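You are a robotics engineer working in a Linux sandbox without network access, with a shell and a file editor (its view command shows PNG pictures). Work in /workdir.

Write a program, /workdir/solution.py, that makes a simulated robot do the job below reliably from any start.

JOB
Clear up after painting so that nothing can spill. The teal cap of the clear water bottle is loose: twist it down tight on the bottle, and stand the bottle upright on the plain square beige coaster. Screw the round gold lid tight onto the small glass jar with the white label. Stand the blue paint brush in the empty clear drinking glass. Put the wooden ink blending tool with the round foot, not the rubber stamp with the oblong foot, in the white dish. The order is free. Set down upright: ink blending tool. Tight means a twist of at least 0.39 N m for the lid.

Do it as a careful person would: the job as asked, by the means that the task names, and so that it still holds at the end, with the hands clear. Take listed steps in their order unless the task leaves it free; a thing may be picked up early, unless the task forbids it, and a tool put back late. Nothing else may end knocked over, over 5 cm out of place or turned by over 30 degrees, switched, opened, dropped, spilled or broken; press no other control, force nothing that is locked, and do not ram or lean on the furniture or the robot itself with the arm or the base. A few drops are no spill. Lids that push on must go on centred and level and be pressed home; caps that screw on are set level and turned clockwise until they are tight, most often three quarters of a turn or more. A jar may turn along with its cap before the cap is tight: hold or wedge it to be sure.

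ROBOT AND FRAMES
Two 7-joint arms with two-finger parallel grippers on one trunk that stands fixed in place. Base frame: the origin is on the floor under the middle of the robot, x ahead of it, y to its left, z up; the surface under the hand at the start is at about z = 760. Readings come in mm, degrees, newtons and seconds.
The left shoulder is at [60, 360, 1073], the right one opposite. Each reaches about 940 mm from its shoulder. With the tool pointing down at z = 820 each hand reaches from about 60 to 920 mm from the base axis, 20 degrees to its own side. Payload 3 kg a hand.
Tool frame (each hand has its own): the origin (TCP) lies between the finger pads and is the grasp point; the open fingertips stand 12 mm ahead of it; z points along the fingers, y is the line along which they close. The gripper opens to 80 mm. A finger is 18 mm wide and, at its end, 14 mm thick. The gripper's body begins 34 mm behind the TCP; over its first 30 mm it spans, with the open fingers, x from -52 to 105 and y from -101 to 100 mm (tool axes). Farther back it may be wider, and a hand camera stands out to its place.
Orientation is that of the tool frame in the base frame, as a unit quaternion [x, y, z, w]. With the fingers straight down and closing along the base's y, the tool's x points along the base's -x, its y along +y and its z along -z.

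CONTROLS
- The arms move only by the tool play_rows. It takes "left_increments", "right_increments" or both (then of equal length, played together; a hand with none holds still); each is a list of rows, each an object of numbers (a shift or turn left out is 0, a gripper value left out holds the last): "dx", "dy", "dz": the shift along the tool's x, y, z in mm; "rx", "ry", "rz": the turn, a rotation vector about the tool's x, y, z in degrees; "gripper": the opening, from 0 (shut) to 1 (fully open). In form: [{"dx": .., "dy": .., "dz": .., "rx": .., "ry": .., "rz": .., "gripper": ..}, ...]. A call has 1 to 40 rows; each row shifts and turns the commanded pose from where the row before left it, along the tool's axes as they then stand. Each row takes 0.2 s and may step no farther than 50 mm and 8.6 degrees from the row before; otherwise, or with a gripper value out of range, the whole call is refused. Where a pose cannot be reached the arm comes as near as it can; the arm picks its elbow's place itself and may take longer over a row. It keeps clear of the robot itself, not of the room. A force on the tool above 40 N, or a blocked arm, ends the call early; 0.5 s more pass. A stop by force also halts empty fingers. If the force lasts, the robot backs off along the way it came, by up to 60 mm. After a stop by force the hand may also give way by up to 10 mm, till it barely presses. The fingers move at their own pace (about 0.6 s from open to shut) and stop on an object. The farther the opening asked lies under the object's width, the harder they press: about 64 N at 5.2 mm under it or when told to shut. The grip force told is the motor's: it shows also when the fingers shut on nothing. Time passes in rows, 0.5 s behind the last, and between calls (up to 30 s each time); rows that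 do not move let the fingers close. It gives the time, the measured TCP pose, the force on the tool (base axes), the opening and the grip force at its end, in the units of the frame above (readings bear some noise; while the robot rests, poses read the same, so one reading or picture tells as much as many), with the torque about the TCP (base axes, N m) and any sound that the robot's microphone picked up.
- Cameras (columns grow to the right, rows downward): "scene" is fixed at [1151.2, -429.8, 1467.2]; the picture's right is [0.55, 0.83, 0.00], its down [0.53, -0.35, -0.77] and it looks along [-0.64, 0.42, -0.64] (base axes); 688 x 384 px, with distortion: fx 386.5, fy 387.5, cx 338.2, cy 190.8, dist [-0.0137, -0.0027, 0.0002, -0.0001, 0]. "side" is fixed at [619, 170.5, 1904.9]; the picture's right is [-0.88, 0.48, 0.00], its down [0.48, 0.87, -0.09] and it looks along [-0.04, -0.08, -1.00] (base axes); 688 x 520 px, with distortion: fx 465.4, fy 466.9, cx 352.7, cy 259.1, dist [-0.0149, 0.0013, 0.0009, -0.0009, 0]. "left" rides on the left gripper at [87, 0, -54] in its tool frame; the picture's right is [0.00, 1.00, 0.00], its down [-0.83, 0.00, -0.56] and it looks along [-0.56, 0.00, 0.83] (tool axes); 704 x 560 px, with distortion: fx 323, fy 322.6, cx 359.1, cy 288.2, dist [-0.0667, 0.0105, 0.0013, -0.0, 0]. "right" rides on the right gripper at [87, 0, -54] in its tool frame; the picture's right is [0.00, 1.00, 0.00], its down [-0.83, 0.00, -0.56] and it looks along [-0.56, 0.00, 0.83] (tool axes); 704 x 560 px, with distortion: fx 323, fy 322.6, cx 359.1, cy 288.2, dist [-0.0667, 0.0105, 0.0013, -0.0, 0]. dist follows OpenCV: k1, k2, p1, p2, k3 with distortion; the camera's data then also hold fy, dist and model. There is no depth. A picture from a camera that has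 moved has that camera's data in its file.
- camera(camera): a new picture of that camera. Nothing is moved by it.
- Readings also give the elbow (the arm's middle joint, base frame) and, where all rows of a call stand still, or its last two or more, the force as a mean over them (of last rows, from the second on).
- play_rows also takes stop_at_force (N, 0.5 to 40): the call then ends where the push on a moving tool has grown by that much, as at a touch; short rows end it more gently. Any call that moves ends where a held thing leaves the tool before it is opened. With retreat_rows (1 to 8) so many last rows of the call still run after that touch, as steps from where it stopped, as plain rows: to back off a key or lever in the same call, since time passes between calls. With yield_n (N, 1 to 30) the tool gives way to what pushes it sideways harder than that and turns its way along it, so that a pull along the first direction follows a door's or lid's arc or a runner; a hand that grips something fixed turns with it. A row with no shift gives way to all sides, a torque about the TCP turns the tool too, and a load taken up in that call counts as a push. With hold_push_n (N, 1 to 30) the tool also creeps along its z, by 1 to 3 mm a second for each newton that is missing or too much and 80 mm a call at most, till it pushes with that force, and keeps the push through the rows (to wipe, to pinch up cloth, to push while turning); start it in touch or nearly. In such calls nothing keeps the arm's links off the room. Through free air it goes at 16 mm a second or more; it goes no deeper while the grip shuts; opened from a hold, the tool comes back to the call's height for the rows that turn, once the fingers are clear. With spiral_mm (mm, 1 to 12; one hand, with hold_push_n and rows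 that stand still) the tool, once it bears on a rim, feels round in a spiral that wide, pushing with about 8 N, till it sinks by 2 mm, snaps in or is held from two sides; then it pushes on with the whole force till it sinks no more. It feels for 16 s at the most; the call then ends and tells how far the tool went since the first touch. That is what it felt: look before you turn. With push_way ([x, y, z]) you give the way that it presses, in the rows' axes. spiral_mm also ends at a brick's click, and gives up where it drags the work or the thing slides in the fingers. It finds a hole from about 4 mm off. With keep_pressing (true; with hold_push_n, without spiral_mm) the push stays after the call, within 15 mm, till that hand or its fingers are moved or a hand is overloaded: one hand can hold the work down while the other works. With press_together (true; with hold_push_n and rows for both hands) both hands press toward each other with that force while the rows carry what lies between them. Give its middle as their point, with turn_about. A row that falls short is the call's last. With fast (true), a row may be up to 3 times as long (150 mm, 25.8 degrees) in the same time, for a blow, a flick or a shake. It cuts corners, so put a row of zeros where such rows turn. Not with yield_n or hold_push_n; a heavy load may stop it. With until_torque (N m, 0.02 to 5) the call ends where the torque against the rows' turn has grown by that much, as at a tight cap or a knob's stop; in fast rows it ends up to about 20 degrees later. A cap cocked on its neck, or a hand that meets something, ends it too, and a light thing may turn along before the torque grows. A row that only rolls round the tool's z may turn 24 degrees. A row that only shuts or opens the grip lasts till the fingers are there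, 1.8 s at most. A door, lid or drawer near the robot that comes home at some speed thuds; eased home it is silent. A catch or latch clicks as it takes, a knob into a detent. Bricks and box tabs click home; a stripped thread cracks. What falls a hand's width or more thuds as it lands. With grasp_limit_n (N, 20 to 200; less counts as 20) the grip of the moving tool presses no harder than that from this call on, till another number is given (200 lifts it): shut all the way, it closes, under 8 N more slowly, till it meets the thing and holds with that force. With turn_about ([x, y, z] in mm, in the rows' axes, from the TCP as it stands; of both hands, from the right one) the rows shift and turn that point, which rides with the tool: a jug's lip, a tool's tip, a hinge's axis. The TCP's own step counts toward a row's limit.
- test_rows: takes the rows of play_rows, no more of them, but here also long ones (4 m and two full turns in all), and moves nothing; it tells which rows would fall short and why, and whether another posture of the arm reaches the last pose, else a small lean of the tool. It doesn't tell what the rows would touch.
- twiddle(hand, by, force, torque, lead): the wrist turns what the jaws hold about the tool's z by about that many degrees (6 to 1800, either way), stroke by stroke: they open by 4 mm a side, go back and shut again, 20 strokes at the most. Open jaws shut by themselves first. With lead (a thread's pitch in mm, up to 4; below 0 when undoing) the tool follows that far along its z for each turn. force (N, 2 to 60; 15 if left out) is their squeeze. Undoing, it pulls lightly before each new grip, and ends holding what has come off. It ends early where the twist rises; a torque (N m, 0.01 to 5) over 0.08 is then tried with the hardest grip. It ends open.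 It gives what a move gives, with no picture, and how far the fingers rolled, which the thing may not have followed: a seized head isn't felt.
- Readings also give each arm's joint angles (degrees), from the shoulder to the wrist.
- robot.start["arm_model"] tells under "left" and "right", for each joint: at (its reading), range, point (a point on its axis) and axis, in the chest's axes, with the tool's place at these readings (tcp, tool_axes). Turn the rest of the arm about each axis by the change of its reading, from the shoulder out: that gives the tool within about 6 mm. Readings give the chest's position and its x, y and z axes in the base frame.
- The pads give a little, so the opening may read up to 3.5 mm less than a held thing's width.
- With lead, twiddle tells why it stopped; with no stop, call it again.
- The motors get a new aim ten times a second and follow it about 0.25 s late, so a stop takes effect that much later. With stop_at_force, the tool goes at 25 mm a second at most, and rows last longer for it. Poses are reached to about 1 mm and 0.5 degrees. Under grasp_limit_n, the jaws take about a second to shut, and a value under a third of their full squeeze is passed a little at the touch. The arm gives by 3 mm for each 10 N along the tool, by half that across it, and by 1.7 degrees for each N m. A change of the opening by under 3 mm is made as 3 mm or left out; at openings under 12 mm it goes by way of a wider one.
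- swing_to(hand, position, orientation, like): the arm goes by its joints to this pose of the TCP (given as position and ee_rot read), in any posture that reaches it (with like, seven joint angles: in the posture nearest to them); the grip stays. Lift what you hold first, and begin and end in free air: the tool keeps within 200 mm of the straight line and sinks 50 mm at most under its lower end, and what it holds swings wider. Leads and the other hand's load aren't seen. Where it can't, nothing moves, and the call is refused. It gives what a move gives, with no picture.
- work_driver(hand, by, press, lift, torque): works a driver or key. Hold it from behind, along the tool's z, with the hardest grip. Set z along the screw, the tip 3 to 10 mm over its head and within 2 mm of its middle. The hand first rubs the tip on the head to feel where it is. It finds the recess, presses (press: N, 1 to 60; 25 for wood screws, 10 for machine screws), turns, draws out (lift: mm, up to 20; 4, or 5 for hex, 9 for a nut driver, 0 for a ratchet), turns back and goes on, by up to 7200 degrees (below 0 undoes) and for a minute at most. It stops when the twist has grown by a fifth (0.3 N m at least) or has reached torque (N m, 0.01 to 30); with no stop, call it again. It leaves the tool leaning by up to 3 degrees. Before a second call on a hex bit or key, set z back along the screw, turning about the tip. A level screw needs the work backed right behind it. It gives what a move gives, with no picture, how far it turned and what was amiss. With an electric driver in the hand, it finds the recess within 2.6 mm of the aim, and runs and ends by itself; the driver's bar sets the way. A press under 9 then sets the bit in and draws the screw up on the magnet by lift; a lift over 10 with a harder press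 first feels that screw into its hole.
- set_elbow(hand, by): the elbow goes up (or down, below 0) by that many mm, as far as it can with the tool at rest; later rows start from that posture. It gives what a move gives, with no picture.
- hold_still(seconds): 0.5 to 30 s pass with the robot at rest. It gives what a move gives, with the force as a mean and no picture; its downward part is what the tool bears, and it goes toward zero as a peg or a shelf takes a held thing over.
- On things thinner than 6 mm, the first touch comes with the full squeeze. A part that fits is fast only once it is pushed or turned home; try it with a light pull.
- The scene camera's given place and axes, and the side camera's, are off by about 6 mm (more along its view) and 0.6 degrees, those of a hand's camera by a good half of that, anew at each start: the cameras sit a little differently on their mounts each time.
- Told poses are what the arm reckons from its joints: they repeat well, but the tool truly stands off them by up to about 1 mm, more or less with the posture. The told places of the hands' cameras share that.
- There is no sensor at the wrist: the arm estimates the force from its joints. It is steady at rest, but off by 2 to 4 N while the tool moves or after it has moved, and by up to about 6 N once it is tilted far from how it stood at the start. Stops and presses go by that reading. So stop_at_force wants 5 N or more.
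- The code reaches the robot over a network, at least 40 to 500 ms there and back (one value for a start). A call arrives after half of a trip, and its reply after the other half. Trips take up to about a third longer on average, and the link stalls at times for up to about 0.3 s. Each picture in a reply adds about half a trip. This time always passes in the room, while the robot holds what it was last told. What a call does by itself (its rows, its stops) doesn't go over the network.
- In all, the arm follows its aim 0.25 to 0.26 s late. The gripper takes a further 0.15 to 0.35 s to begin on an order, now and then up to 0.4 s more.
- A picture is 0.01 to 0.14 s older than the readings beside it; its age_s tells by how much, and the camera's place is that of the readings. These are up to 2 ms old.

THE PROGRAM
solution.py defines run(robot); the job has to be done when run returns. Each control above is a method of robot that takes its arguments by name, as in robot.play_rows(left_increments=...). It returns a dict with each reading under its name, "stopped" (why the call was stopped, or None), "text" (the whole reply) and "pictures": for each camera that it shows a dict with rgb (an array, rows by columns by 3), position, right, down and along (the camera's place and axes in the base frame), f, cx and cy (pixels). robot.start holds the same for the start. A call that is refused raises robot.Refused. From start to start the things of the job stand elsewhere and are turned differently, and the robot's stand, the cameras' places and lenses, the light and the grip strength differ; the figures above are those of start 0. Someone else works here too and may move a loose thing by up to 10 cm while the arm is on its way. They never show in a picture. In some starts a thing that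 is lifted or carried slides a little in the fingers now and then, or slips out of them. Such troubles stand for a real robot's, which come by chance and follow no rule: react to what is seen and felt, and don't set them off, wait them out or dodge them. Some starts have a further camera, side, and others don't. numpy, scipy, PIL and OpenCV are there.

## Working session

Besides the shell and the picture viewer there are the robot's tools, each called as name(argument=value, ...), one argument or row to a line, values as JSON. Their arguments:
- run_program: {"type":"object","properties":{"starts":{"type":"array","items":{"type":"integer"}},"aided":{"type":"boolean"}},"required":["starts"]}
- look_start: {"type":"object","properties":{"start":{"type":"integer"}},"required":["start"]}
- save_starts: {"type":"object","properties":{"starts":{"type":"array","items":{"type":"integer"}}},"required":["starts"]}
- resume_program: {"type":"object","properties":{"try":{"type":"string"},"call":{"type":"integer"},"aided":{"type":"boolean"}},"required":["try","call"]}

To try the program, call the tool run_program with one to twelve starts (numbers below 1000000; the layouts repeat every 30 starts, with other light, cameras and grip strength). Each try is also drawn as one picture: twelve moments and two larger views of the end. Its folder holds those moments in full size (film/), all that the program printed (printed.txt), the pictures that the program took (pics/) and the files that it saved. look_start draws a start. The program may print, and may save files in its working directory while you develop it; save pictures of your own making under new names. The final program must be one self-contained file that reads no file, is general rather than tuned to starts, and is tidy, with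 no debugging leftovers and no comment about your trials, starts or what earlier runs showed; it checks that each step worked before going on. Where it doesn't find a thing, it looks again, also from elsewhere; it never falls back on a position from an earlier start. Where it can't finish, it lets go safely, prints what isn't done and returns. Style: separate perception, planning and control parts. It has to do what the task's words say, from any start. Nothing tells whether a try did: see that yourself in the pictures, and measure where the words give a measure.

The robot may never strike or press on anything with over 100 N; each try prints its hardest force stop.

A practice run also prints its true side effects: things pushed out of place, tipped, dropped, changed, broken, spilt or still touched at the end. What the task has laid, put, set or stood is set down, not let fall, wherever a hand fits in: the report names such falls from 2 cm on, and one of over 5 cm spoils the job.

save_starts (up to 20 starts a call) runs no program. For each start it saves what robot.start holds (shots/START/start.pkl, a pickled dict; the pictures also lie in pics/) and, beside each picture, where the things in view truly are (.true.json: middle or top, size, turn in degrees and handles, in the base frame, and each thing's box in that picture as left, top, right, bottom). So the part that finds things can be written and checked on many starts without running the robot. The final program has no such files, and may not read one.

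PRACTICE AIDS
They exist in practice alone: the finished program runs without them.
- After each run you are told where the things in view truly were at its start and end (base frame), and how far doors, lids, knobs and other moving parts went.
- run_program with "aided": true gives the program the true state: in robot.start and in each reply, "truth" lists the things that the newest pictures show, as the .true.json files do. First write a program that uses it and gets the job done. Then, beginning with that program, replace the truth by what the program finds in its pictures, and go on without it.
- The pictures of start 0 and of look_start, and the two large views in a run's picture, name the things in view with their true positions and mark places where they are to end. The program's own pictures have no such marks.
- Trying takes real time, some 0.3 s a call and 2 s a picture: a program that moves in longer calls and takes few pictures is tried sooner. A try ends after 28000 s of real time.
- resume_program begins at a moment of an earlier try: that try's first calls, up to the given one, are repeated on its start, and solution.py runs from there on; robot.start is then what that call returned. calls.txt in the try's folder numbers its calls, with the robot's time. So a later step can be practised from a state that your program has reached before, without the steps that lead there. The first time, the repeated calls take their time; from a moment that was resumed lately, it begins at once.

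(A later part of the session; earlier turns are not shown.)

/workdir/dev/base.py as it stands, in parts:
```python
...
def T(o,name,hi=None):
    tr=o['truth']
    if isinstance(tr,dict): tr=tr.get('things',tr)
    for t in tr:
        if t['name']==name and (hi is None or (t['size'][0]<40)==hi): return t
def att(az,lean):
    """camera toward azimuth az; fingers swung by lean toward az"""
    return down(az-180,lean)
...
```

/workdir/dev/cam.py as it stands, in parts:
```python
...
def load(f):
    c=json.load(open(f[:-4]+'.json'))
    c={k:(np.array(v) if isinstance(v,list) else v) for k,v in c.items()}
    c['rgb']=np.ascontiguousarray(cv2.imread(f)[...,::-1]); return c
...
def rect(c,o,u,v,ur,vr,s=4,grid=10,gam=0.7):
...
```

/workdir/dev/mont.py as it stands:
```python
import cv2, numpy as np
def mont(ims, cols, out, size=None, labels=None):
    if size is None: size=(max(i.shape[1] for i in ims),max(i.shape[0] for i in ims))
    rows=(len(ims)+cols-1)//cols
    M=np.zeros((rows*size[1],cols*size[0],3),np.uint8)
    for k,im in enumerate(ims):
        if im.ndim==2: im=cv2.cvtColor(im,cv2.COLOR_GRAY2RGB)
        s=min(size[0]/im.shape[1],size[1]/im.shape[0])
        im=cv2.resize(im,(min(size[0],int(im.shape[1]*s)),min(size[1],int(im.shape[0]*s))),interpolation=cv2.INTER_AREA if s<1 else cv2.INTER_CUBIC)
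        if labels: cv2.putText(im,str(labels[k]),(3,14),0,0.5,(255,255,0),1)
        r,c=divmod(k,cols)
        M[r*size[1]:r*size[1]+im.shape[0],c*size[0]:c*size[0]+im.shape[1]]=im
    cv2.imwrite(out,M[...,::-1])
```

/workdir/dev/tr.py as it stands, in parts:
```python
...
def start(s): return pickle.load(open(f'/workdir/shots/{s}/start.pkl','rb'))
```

run_program(
  starts=[10],
  aided=true,
)

```text
start 10: the program ran to its end; ended at 270 s after 140 calls; force stops 0; side effects: none; picture: runs/006_start10/film.png
truly, at the start (base frame, mm): water bottle middle [611.0, 36.0, 844.0], turned -141.0 degrees; chipboard blank middle [498.0, 118.0, 762.0], turned 94.0 degrees; clip jar middle [477.0, -56.0, 804.0], turned 7.0 degrees; paint brush middle [664.0, -266.0, 764.0], turned -30.0 degrees; water jar top [576.0, 276.0, 769.0], turned -151.0 degrees; ink blending tool middle [710.0, -28.0, 795.0], turned -46.0 degrees; sponge dish middle [597.0, 522.0, 776.0], turned 178.0 degrees; lid middle [611.0, 36.0, 926.0], turned -141.0 degrees; brush water glass middle [576.0, 276.0, 810.0], turned -151.0 degrees; lid middle [570.0, -170.0, 767.0], turned -90.0 degrees; sponge middle [745.0, 445.0, 776.0]; ink pad lid middle [790.0, 270.0, 776.0], turned -90.0 degrees
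truly, at the end (base frame, mm): water bottle middle [611.0, 36.0, 844.0], turned -145.0 degrees; chipboard blank middle [498.0, 118.0, 762.0], turned 94.0 degrees; clip jar middle [478.0, -56.0, 804.0], turned -22.0 degrees; paint brush middle [630.0, -305.0, 764.0], turned -69.0 degrees; water jar top [576.0, 276.0, 769.0], turned -151.0 degrees; ink blending tool middle [710.0, -28.0, 795.0], turned -46.0 degrees; sponge dish middle [597.0, 522.0, 776.0], turned 178.0 degrees; lid middle [611.0, 36.0, 923.0], turned -55.0 degrees; lid middle [478.0, -56.0, 844.0], turned 121.0 degrees; brush water glass middle [576.0, 276.0, 810.0], turned -151.0 degrees; rubber stamp middle [790.0, 60.0, 792.0], turned -90.0 degrees; ink pad lid middle [790.0, 160.0, 776.0], turned -90.0 degrees; ink pad middle [790.0, 160.0, 768.0], turned -90.0 degrees; chipboard divider middle [865.0, -84.0, 761.0], turned -88.0 degrees; chipboard divider middle [865.0, -194.0, 761.0], turned -90.0 degrees; ink pad lid middle [790.0, 270.0, 776.0], turned -90.0 degrees
) 147.0 []
tw [611.   37.  928.3] -120.3 [1.6, 0.7, -2.4] -0.01 0.07 30.4 ([611.0, 37.0, 925.0], -1.0, 0) ([611.0, 37.0, 844.0], -143.0, 0) 142.0 []
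open [611.1  37.2 929.2] -120.3 [0.7, 0.6, -1.8] -0.05 0.03 63.6 ([611.0, 37.0, 924.0], -1.0, 0) ([611.0, 37.0, 844.0], -143.0, 0) 142.0 []
at [610.8  37.1 928.1] -60.3 [1.2, 0.6, -0.6] -0.15 0.0 63.6 ([611.0, 37.0, 924.0], -1.0, 0) ([611.0, 37.0, 844.0], -143.0, 0) 142.0 []
grip [611.3  36.9 928.7] -60.2 [2.7, 0.2, 2.2] -0.22 -0.02 30.4 ([611.0, 37.0, 924.0], -1.0, 0) ([611.0, 37.0, 844.0], -143.0, 0) 142.0 []
tw [611.6  36.7 928.7] -65.2 [1.7, -0.1, 0.2] -0.02 -0.01 30.4 ([611.0, 37.0, 924.0], -6.0, 0) ([611.0, 37.0, 844.0], -143.0, 0) 137.0 []
tw [611.4  36.9 928.6] -70.2 [2.1, 0.6, 0.3] -0.08 -0.03 30.4 ([611.0, 37.0, 924.0], -11.0, 0) ([611.0, 37.0, 844.0], -143.0, 0) 132.0 []
tw [611.7  36.8 928.6] -74.9 [2.3, -1.2, -0.8] -0.22 0.01 30.4 ([611.0, 37.0, 924.0], -15.0, 0) ([611.0, 37.0, 844.0], -143.0, 0) 128.0 []
tw [611.5  36.9 928.5] -80.3 [2.3, -2.0, 1.1] -0.11 0.13 30.4 ([611.0, 37.0, 924.0], -21.0, 0) ([611.0, 37.0, 844.0], -143.0, 0) 122.0 []
tw [611.2  37.1 928.5] -85.0 [2.1, 0.4, 0.5] -0.14 0.07 30.4 ([611.0, 37.0, 924.0], -25.0, 0) ([611.0, 37.0, 844.0], -143.0, 0) 118.0 []
tw [611.3  37.1 928.4] -89.9 [2.6, -2.0, 0.4] 0.06 0.01 30.4 ([611.0, 37.0, 924.0], -30.0, 0) ([611.0, 37.0, 844.0], -144.0, 0) 114.0 []
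tw [611.7  36.9 928.4] -94.7 [0.3, -2.5, 1.1] 0.26 -0.13 30.4 ([611.0, 37.0, 924.0], -35.0, 0) ([611.0, 37.0, 844.0], -144.0, 0) 109.0 []
tw [611.7  37.  928.3] -99.4 [0.3, -0.8, -0.9] 0.4 -0.29 30.4 ([611.0, 37.0, 924.0], -40.0, 0) ([611.0, 37.0, 844.0], -144.0, 0) 104.0 []
tw [611.6  36.8 928.3] -104.3 [1.8, -1.4, -0.3] 0.56 -0.42 30.4 ([611.0, 37.0, 924.0], -45.0, 0) ([611.0, 37.0, 844.0], -144.0, 0) 99.0 []
tw [611.6  36.7 928.2] -109.1 [1.3, -1.1, -0.2] 0.62 -0.64 30.4 ([611.0, 37.0, 924.0], -49.0, 0) ([611.0, 37.0, 844.0], -144.0, 0) 95.0 []
tw [611.6  36.8 928.2] -113.9 [0.5, -1.3, 0.0] 0.66 -0.59 30.4 ([611.0, 37.0, 924.0], -54.0, 0) ([611.0, 37.0, 844.0], -144.0, 0) 90.0 []
tw [611.3  37.  928.2] -118.0 [1.8, -1.9, -1.7] 1.18 -1.13 30.4 ([611.0, 37.0, 924.0], -58.0, 0) ([611.0, 37.0, 844.0], -147.0, 0) 89.0 []
open [611.6  37.  928.3] -120.2 [2.4, 0.7, -1.7] 0.0 -0.02 63.6 ([611.0, 36.0, 924.0], -55.0, 0) ([611.0, 36.0, 844.0], -145.0, 0) 90.0 []
off [610.4 -25.3 855.5] -90.0 [-0.7, 0.9, 0.3] -0.17 -0.17 80.0 ([611.0, 36.0, 923.0], -55.0, 0) ([611.0, 36.0, 844.0], -145.0, 0) 90.0 []
```

```bash
cd /workdir && sed -e 's/\.0\b//g' -e 's/, / /g' runs/006_start10/printed.txt | head -37; python3 -c "
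import sys,glob; sys.path.insert(0,'dev')
from mont import *; from cam import *
fs=[f for f in sorted(glob.glob('runs/006_start10/pics/*.png')) if '000_' not in f]
mont([load(f)['rgb'] for f in fs],3,'pics/m1.png',(560,445))"; ls runs/006_start10/film
```

```text
touch [477.8 -55.9 856.1] 150.2 [0.9 -0.2 0.1] 0.09 0.09 46.4 ([478 -56 847] 60 0) ([478 -56 804] 7 0) 53 ['stopped in row 11 (right hand): the force on the tool changed by as much as was asked; the']
turned [478.  -55.9 853.6] -89.8 [1.7 -1 5.9] -0.01 -0.01 46.4 ([478 -56 845] -180 0) ([478 -56 804] -22 0) 202 []
still [478.  -55.8 853.6] -89.8 [2.3 -1.5 5.4] -0.04 -0.04 46.4 ([478 -56 845] -180 0) ([478 -56 804] -22 0) 202 []
up1 [478.3 -55.9 853.5] -89.8 [0.9 -0.2 4.5] -0.03 -0.03 46.4 ([479 -56 845] -180 0) ([479 -56 804] -22 0) 202 []
open [478.3 -55.9 853.6] -89.8 [1.2 0.6 0.1] -0.04 -0.04 64 ([479 -56 845] -180 0) ([479 -56 804] -22 0) 202 []
roll [477.8 -56.5 851.3] 30.6 [1.1 -0.1 0.8] -0.17 -0.17 64 ([479 -56 845] -180 0) ([479 -56 804] -22 0) 202 []
still [477.4 -56.1 851.5] 30 [1.6 -0.2 0.6] -0.16 -0.16 64 ([479 -56 845] -180 0) ([479 -56 804] -22 0) 202 []
up [ 476.9  -55.  1010.6] 30 [1.3 -1.2 -0.3] 0.05 0.05 64 ([479 -56 845] -180 0) ([479 -56 804] -22 0) 202 []
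at [476.9 -58.9 812.7] -90.3 [0.4 0.8 0.8] 0.1 0.1 80 ([479 -56 845] -180 0) ([479 -56 804] -22 0) 202 []
hold [477.4 -58.4 813.7] -90.3 [0 0 4.1] 0.09 0.09 54.8 ([478 -56 845] -179 0) ([478 -56 804] -22 0) 203 []
hover [477.4 -30.8 895.8] -90 [1.3 1.1 -0.3] -0.03 0.01 64 ([478 -56 845] -179 0) ([478 -56 804] -22 0) 203 []
at [477.7 -55.4 849.2] -60.2 [2.1 -1.6 2] 0.1 0.05 64 ([478 -56 845] -179 0) ([478 -56 804] -22 0) 203 []
grip [477.8 -55.4 849.4] -60.2 [2.4 -1.8 1.9] 0.11 0.05 46.4 ([478 -56 845] -179 0) ([478 -56 804] -22 0) 203 []
tw [477.9 -55.4 849.4] -64.9 [1.3 -2.1 3.4] -0.01 0.04 46.4 ([478 -56 845] 176 0) ([478 -56 804] -22 0) 198 []
tw [478.  -55.4 849.3] -69.8 [0.7 -1.8 2.6] 0.14 0.04 46.4 ([478 -56 845] 171 0) ([478 -56 804] -22 0) 193 []
tw [478.1 -55.3 849.3] -74.8 [0.9 -1.1 -0.5] 0.06 0.05 46.4 ([478 -56 844] 166 0) ([478 -56 804] -22 0) 188 []
tw [478.2 -55.3 849.2] -80.3 [-0.2 -1.4 -1] 0.06 0.03 46.4 ([478 -56 844] 161 0) ([478 -56 804] -22 0) 183 []
tw [478.1 -55.1 849.2] -85.2 [0.8 0.1 1] -0.04 0.05 46.4 ([478 -56 844] 156 0) ([478 -56 804] -22 0) 178 []
tw [478.2 -55.1 849.1] -89.9 [1.2 1 0.8] 0.01 0.03 46.4 ([478 -56 844] 151 0) ([478 -56 804] -22 0) 173 []
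tw [478.3 -55.1 849.1] -95 [0.6 0 0.1] 0.14 -0.05 46.4 ([478 -56 844] 146 0) ([478 -56 804] -22 0) 168 []
tw [478.1 -55.  849. ] -99.7 [3.1 -3.3 -0.9] 0.29 -0.14 46.4 ([478 -56 844] 141 0) ([478 -56 804] -22 0) 163 []
tw [478.2 -55.1 849. ] -104.6 [1 0.3 1.3] 0.38 -0.3 46.4 ([478 -56 844] 136 0) ([478 -56 804] -22 0) 158 []
tw [478.2 -55.2 849. ] -109.2 [2.5 -0.8 -0.2] 0.48 -0.35 46.4 ([478 -56 844] 132 0) ([478 -56 804] -22 0) 154 []
tw [478.1 -55.4 849. ] -114.2 [2.3 -0.5 -1.5] 0.69 -0.5 46.4 ([478 -56 844] 127 0) ([478 -56 804] -23 0) 150 []
tw [478.  -55.4 848.9] -119.1 [3.2 0.1 -2.6] 0.65 -0.51 46.4 ([477 -56 844] 122 0) ([477 -56 804] -23 0) 145 []
open [478.  -55.5 849.3] -120.1 [1.2 -1.6 -0.8] -0.02 0.12 64 ([477 -56 844] 123 0) ([477 -56 804] -22 0) 145 []
at [478.  -56.2 849.8] -60.2 [1.8 -0.7 0] 0.02 0.09 64 ([477 -56 844] 123 0) ([477 -56 804] -22 0) 145 []
grip [478.  -56.5 850.2] -60.3 [1.6 -1 0.9] -0.02 0.11 46 ([477 -56 844] 123 0) ([477 -56 804] -22 0) 145 []
tw [478.1 -56.3 850.1] -63.8 [1.5 -2.1 1] 0.83 -0.63 46 ([478 -56 844] 120 0) ([478 -56 804] -23 0) 143 []
tw [478.1 -55.8 850.4] -67.7 [6.3 -2.2 0] 1.23 -1.44 46 ([478 -55 844] 117 0) ([478 -55 804] -26 0) 143 []
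tw [478.6 -57.  850.4] -72.6 [3.7 -2.6 1.1] 1.37 -1.54 46 ([477 -55 844] 116 1) ([477 -55 804] -26 1) 142 []
tw [478.4 -57.7 850.7] -78.9 [4.2 -2.6 0.1] 0.81 -0.84 46.4 ([477 -54 844] 118 1) ([477 -54 804] -25 1) 143 []
tw [477.9 -57.  850.4] -84.1 [3.8 -1.4 3.9] 0.56 -0.62 46 ([477 -54 844] 118 1) ([477 -55 804] -25 1) 143 []
tw [478.  -56.1 850.3] -88.2 [1.3 -1 4.7] 1.18 -1.09 45.6 ([478 -55 844] 117 1) ([478 -55 804] -26 1) 143 []
tw [477.6 -55.7 850.3] -92.3 [4.1 -3.3 1.4] 1.66 -1.55 45.6 ([477 -55 844] 116 1) ([477 -55 804] -26 1) 142 []
tw [477.7 -56.9 850.4] -97.9 [2.8 -4.3 2.5] 1.36 -1.36 46 ([478 -55 844] 116 1) ([478 -55 804] -26 1) 142 []
tw [477.2 -58.1 850.2] -103.6 [1.7 -5.8 3.7] 0.99 -1.07 46 ([478 -54 844] 117 1) ([478 -55 804] -26 1) 143 []
00_0s.png
01_18s.png
02_44s.png
03_61s.png
04_78s.png
05_95s.png
06_120s.png
07_144s.png
08_171s.png
09_205s.png
10_240s.png
11_270s.png
```

View /workdir/pics/m1.png

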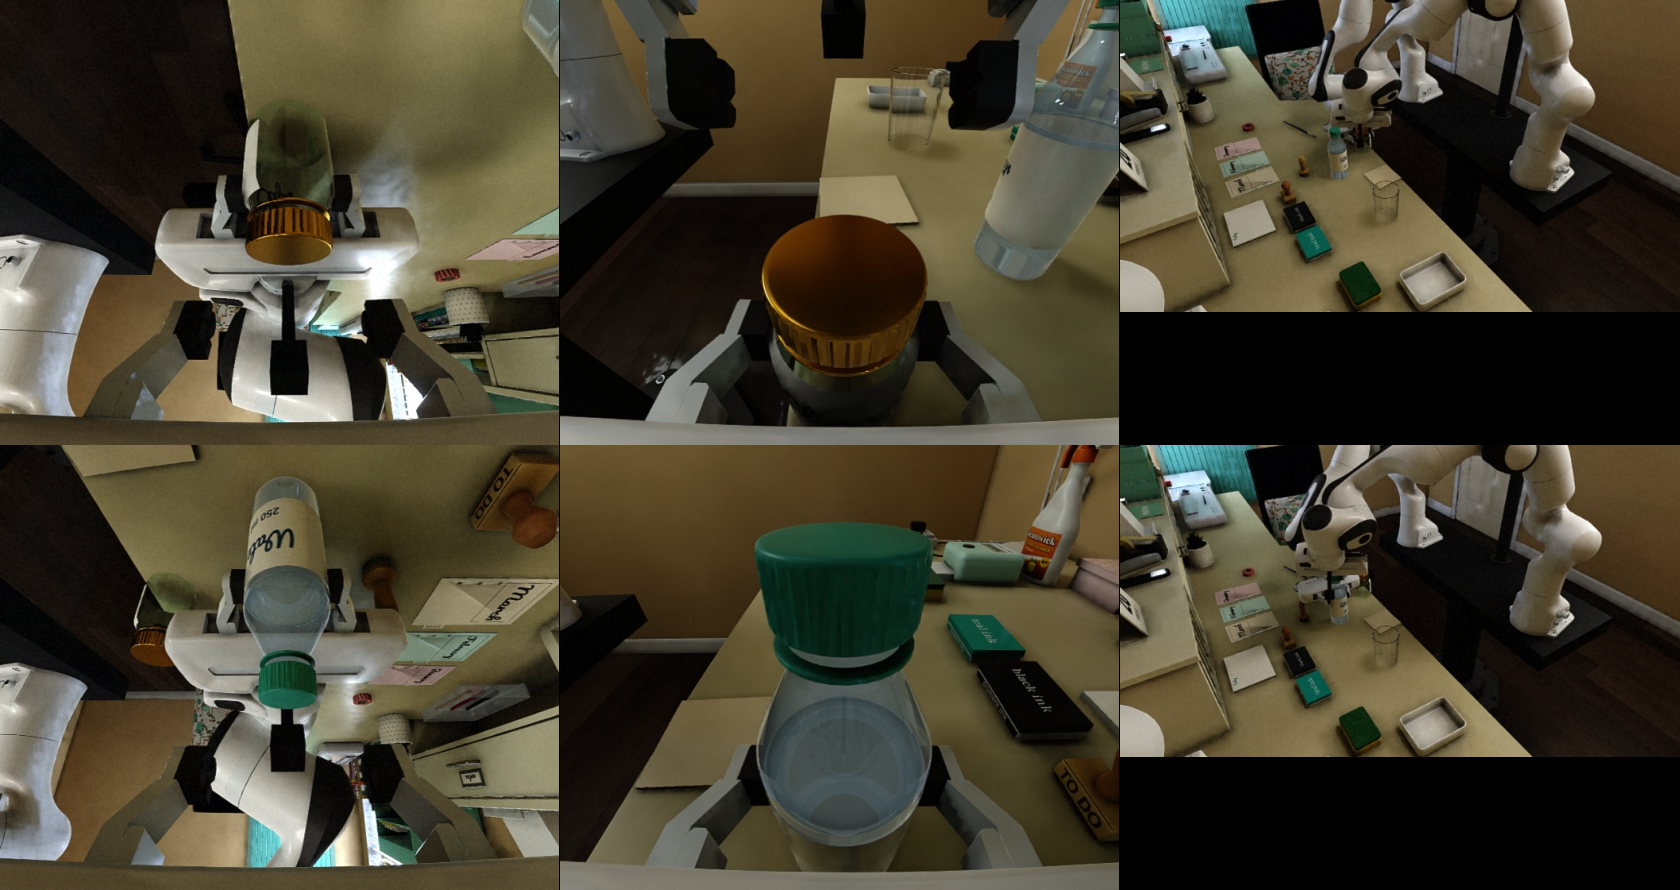

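```bash
cd /workdir
python3 -c "
import sys,glob; sys.path.insert(0,'dev')
from mont import *; from cam import *; from tr import *
ims=[]
for s,k in ((3,5),(13,5),(7,1)):
    fs=[f for f in sorted(glob.glob(f'runs/005_start{s}/pics/*.png')) if '000_' not in f]
    for f in fs:
        l=np.log(load(f)['rgb'][60:300,100:600].astype('f')+4); print(np.round([np.median(l[...,0]-l[...,1]),np.median(l[...,2]-l[...,1]),np.exp(np.median(l[...,1]))],2),end=' ')
    print()
    im=load(fs[k])['rgb'][20:400,60:660]
    l=np.log(cv2.GaussianBlur(im.astype('f'),(0,0),0.7)+4); u=l[...,0]-l[...,1]; v=l[...,2]-l[...,1]; u-=np.median(u); v-=np.median(v)
    ims+=[im,(128+u*200).clip(0,255).astype('uint8'),(128+v*130).clip(0,255).astype('uint8')]
mont(ims,3,'pics/m1.png')"
```

```text
[ 0.1  -0.39 92.  ] [ 0.13 -0.51 76.  ] [ 0.14 -0.49 86.  ] [ 0.14 -0.49 94.  ] [ 0.1 -0.4 84. ] [ 0.11 -0.41 84.  ] 
[ 9.0e-02 -3.5e-01  1.0e+02] [ 0.15 -0.4  95.  ] [ 0.15 -0.38 94.  ] [  0.15  -0.37 113.  ] [  0.1   -0.36 100.  ] [  0.11  -0.35 101.  ] 
[  0.11  -0.33 104.  ] [ 9.00e-02 -3.80e-01  1.04e+02] [ 1.00e-01 -3.70e-01  1.03e+02] [ 1.00e-01 -3.60e-01  1.16e+02] [  0.11  -0.33 104.  ] [  0.11  -0.35 105.  ] 
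```

View /workdir/pics/m1.png

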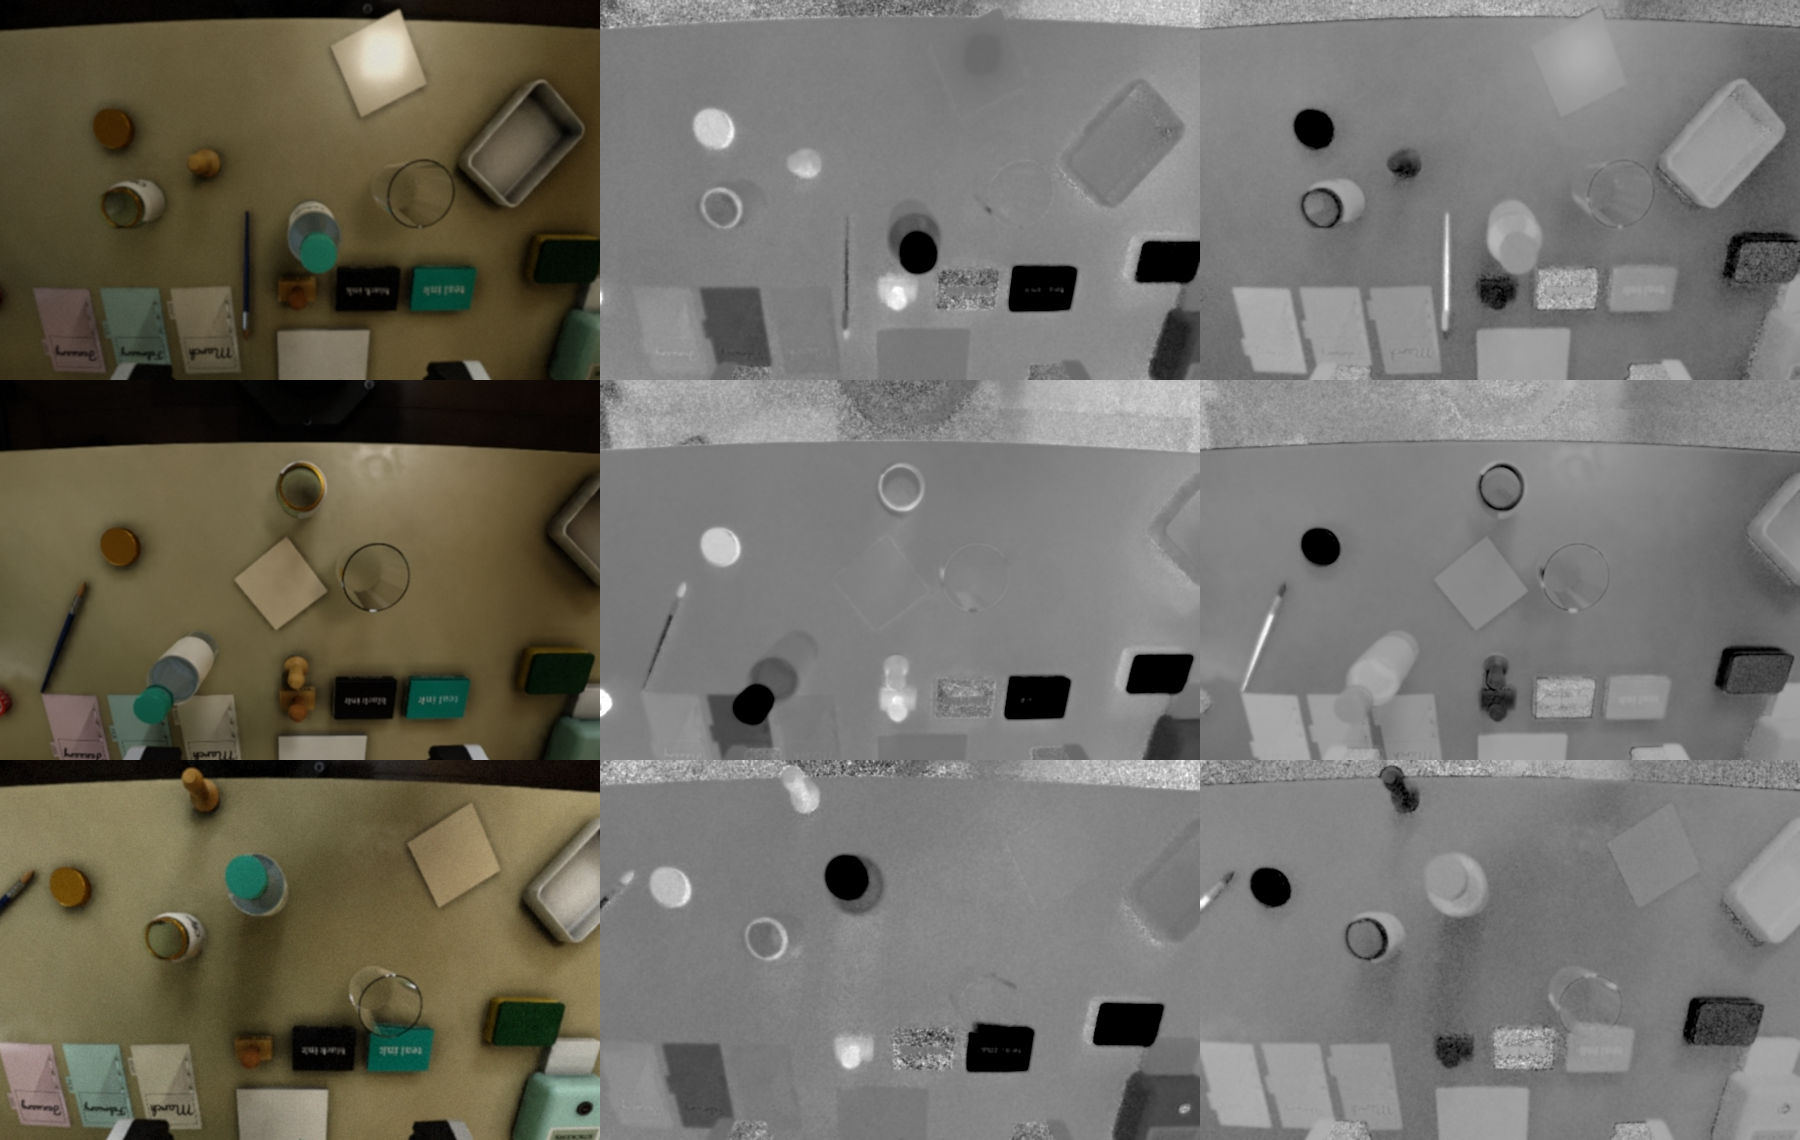

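```bash
cd /workdir && cat > dev/fing.py <<'E'
import sys,glob; sys.path.insert(0,'dev')
from mont import *; from cam import *; from tr import *
from scipy.spatial.transform import Rotation as Rot
C=[]
for s in range(40):
    st=start(s)
    for h in ('left','right'):
        c=dict(st['pictures'][h]); R=Rot.from_quat(st[h+'_ee_rot']).as_matrix(); p=np.array(st[h+'_position'])
        c['position']=R.T@(c['position']-p)
        for k in ('right','down','along'): c[k]=R.T@c[k]
        C.append(c)
print(np.mean([c['position'] for c in C],0),np.std([c['position'] for c in C],0),np.mean([c['along'] for c in C],0),np.std([c['along'] for c in C],0),np.std([c['cx'] for c in C]),np.std([c['dist'] for c in C],0))
al=np.mean([c['along'] for c in C],0); dn=np.mean([c['down'] for c in C],0)
ims=[rect(c,[0,0,0],[0,1,0],-dn,(-70,70),(-25,25),6,0,0.6) for c in C]
G=[cv2.GaussianBlur(i.mean(-1).astype('f'),(0,0),2) for i in ims]
ref=G[0]; mask=np.zeros(ref.shape,'uint8'); mask[50:230,60:220]=1; mask[50:230,620:780]=1
for it in range(3):
    W=[];A=[]
    for g,im in zip(G,ims):
        d=[]
        for x0 in (60,620):
            r=cv2.matchTemplate(cv2.copyMakeBorder(g,0,0,0,0,0)[:,x0-55:x0+215],ref[50:230,x0:x0+160],cv2.TM_CCOEFF_NORMED); y,x=np.unravel_index(r.argmax(),r.shape); d.append((x-55,y-50))
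        W.append(d)
    W=np.array(W,float); W-=W.mean(0)
    for w,im in zip(W,ims):
        src=np.array([[140,140],[700,140.]]); M,_=cv2.estimateAffinePartial2D(src+w,src); A.append(cv2.warpAffine(im,M,im.shape[1::-1]))
    avg=np.mean(A,0); ref=cv2.GaussianBlur(avg.mean(-1).astype('f'),(0,0),1)
print(W.std(0)/6)
out=cv2.resize(avg,None,fx=2,fy=2); out=((out-20)*2).clip(0,255).astype('uint8')
cp=np.mean([c['position'] for c in C],0)
def px(P):
    d=P-cp; q=cp+d*(-cp@al)/(d@al); return (int((q[1]+70)*12),int((25+q@dn)*12))
for sg in(-1,1):
  for x in(-8.8,8.8):
    for y in(40,50):
      for z in(-6,12): cv2.circle(out,px(np.array([x,sg*y,z])),3,(255,0,0) if x>0 else (0,255,0),-1)
mont([out],1,'pics/m1.png')
E
python3 dev/fing.py
```

```text
[ 8.66683003e+01  2.65432940e-02 -5.34929797e+01] [0.35281438 0.39388196 0.39418613] [-5.62536254e-01 -1.37452428e-04  8.26770738e-01] [0.00089302 0.00083595 0.0006072 ] 5.684341886080802e-14 [0.00000000e+00 1.56125113e-17 1.08420217e-18 0.00000000e+00
 0.00000000e+00]
[[3.07466123 2.63142072]
 [2.8003441  2.63954634]]
```

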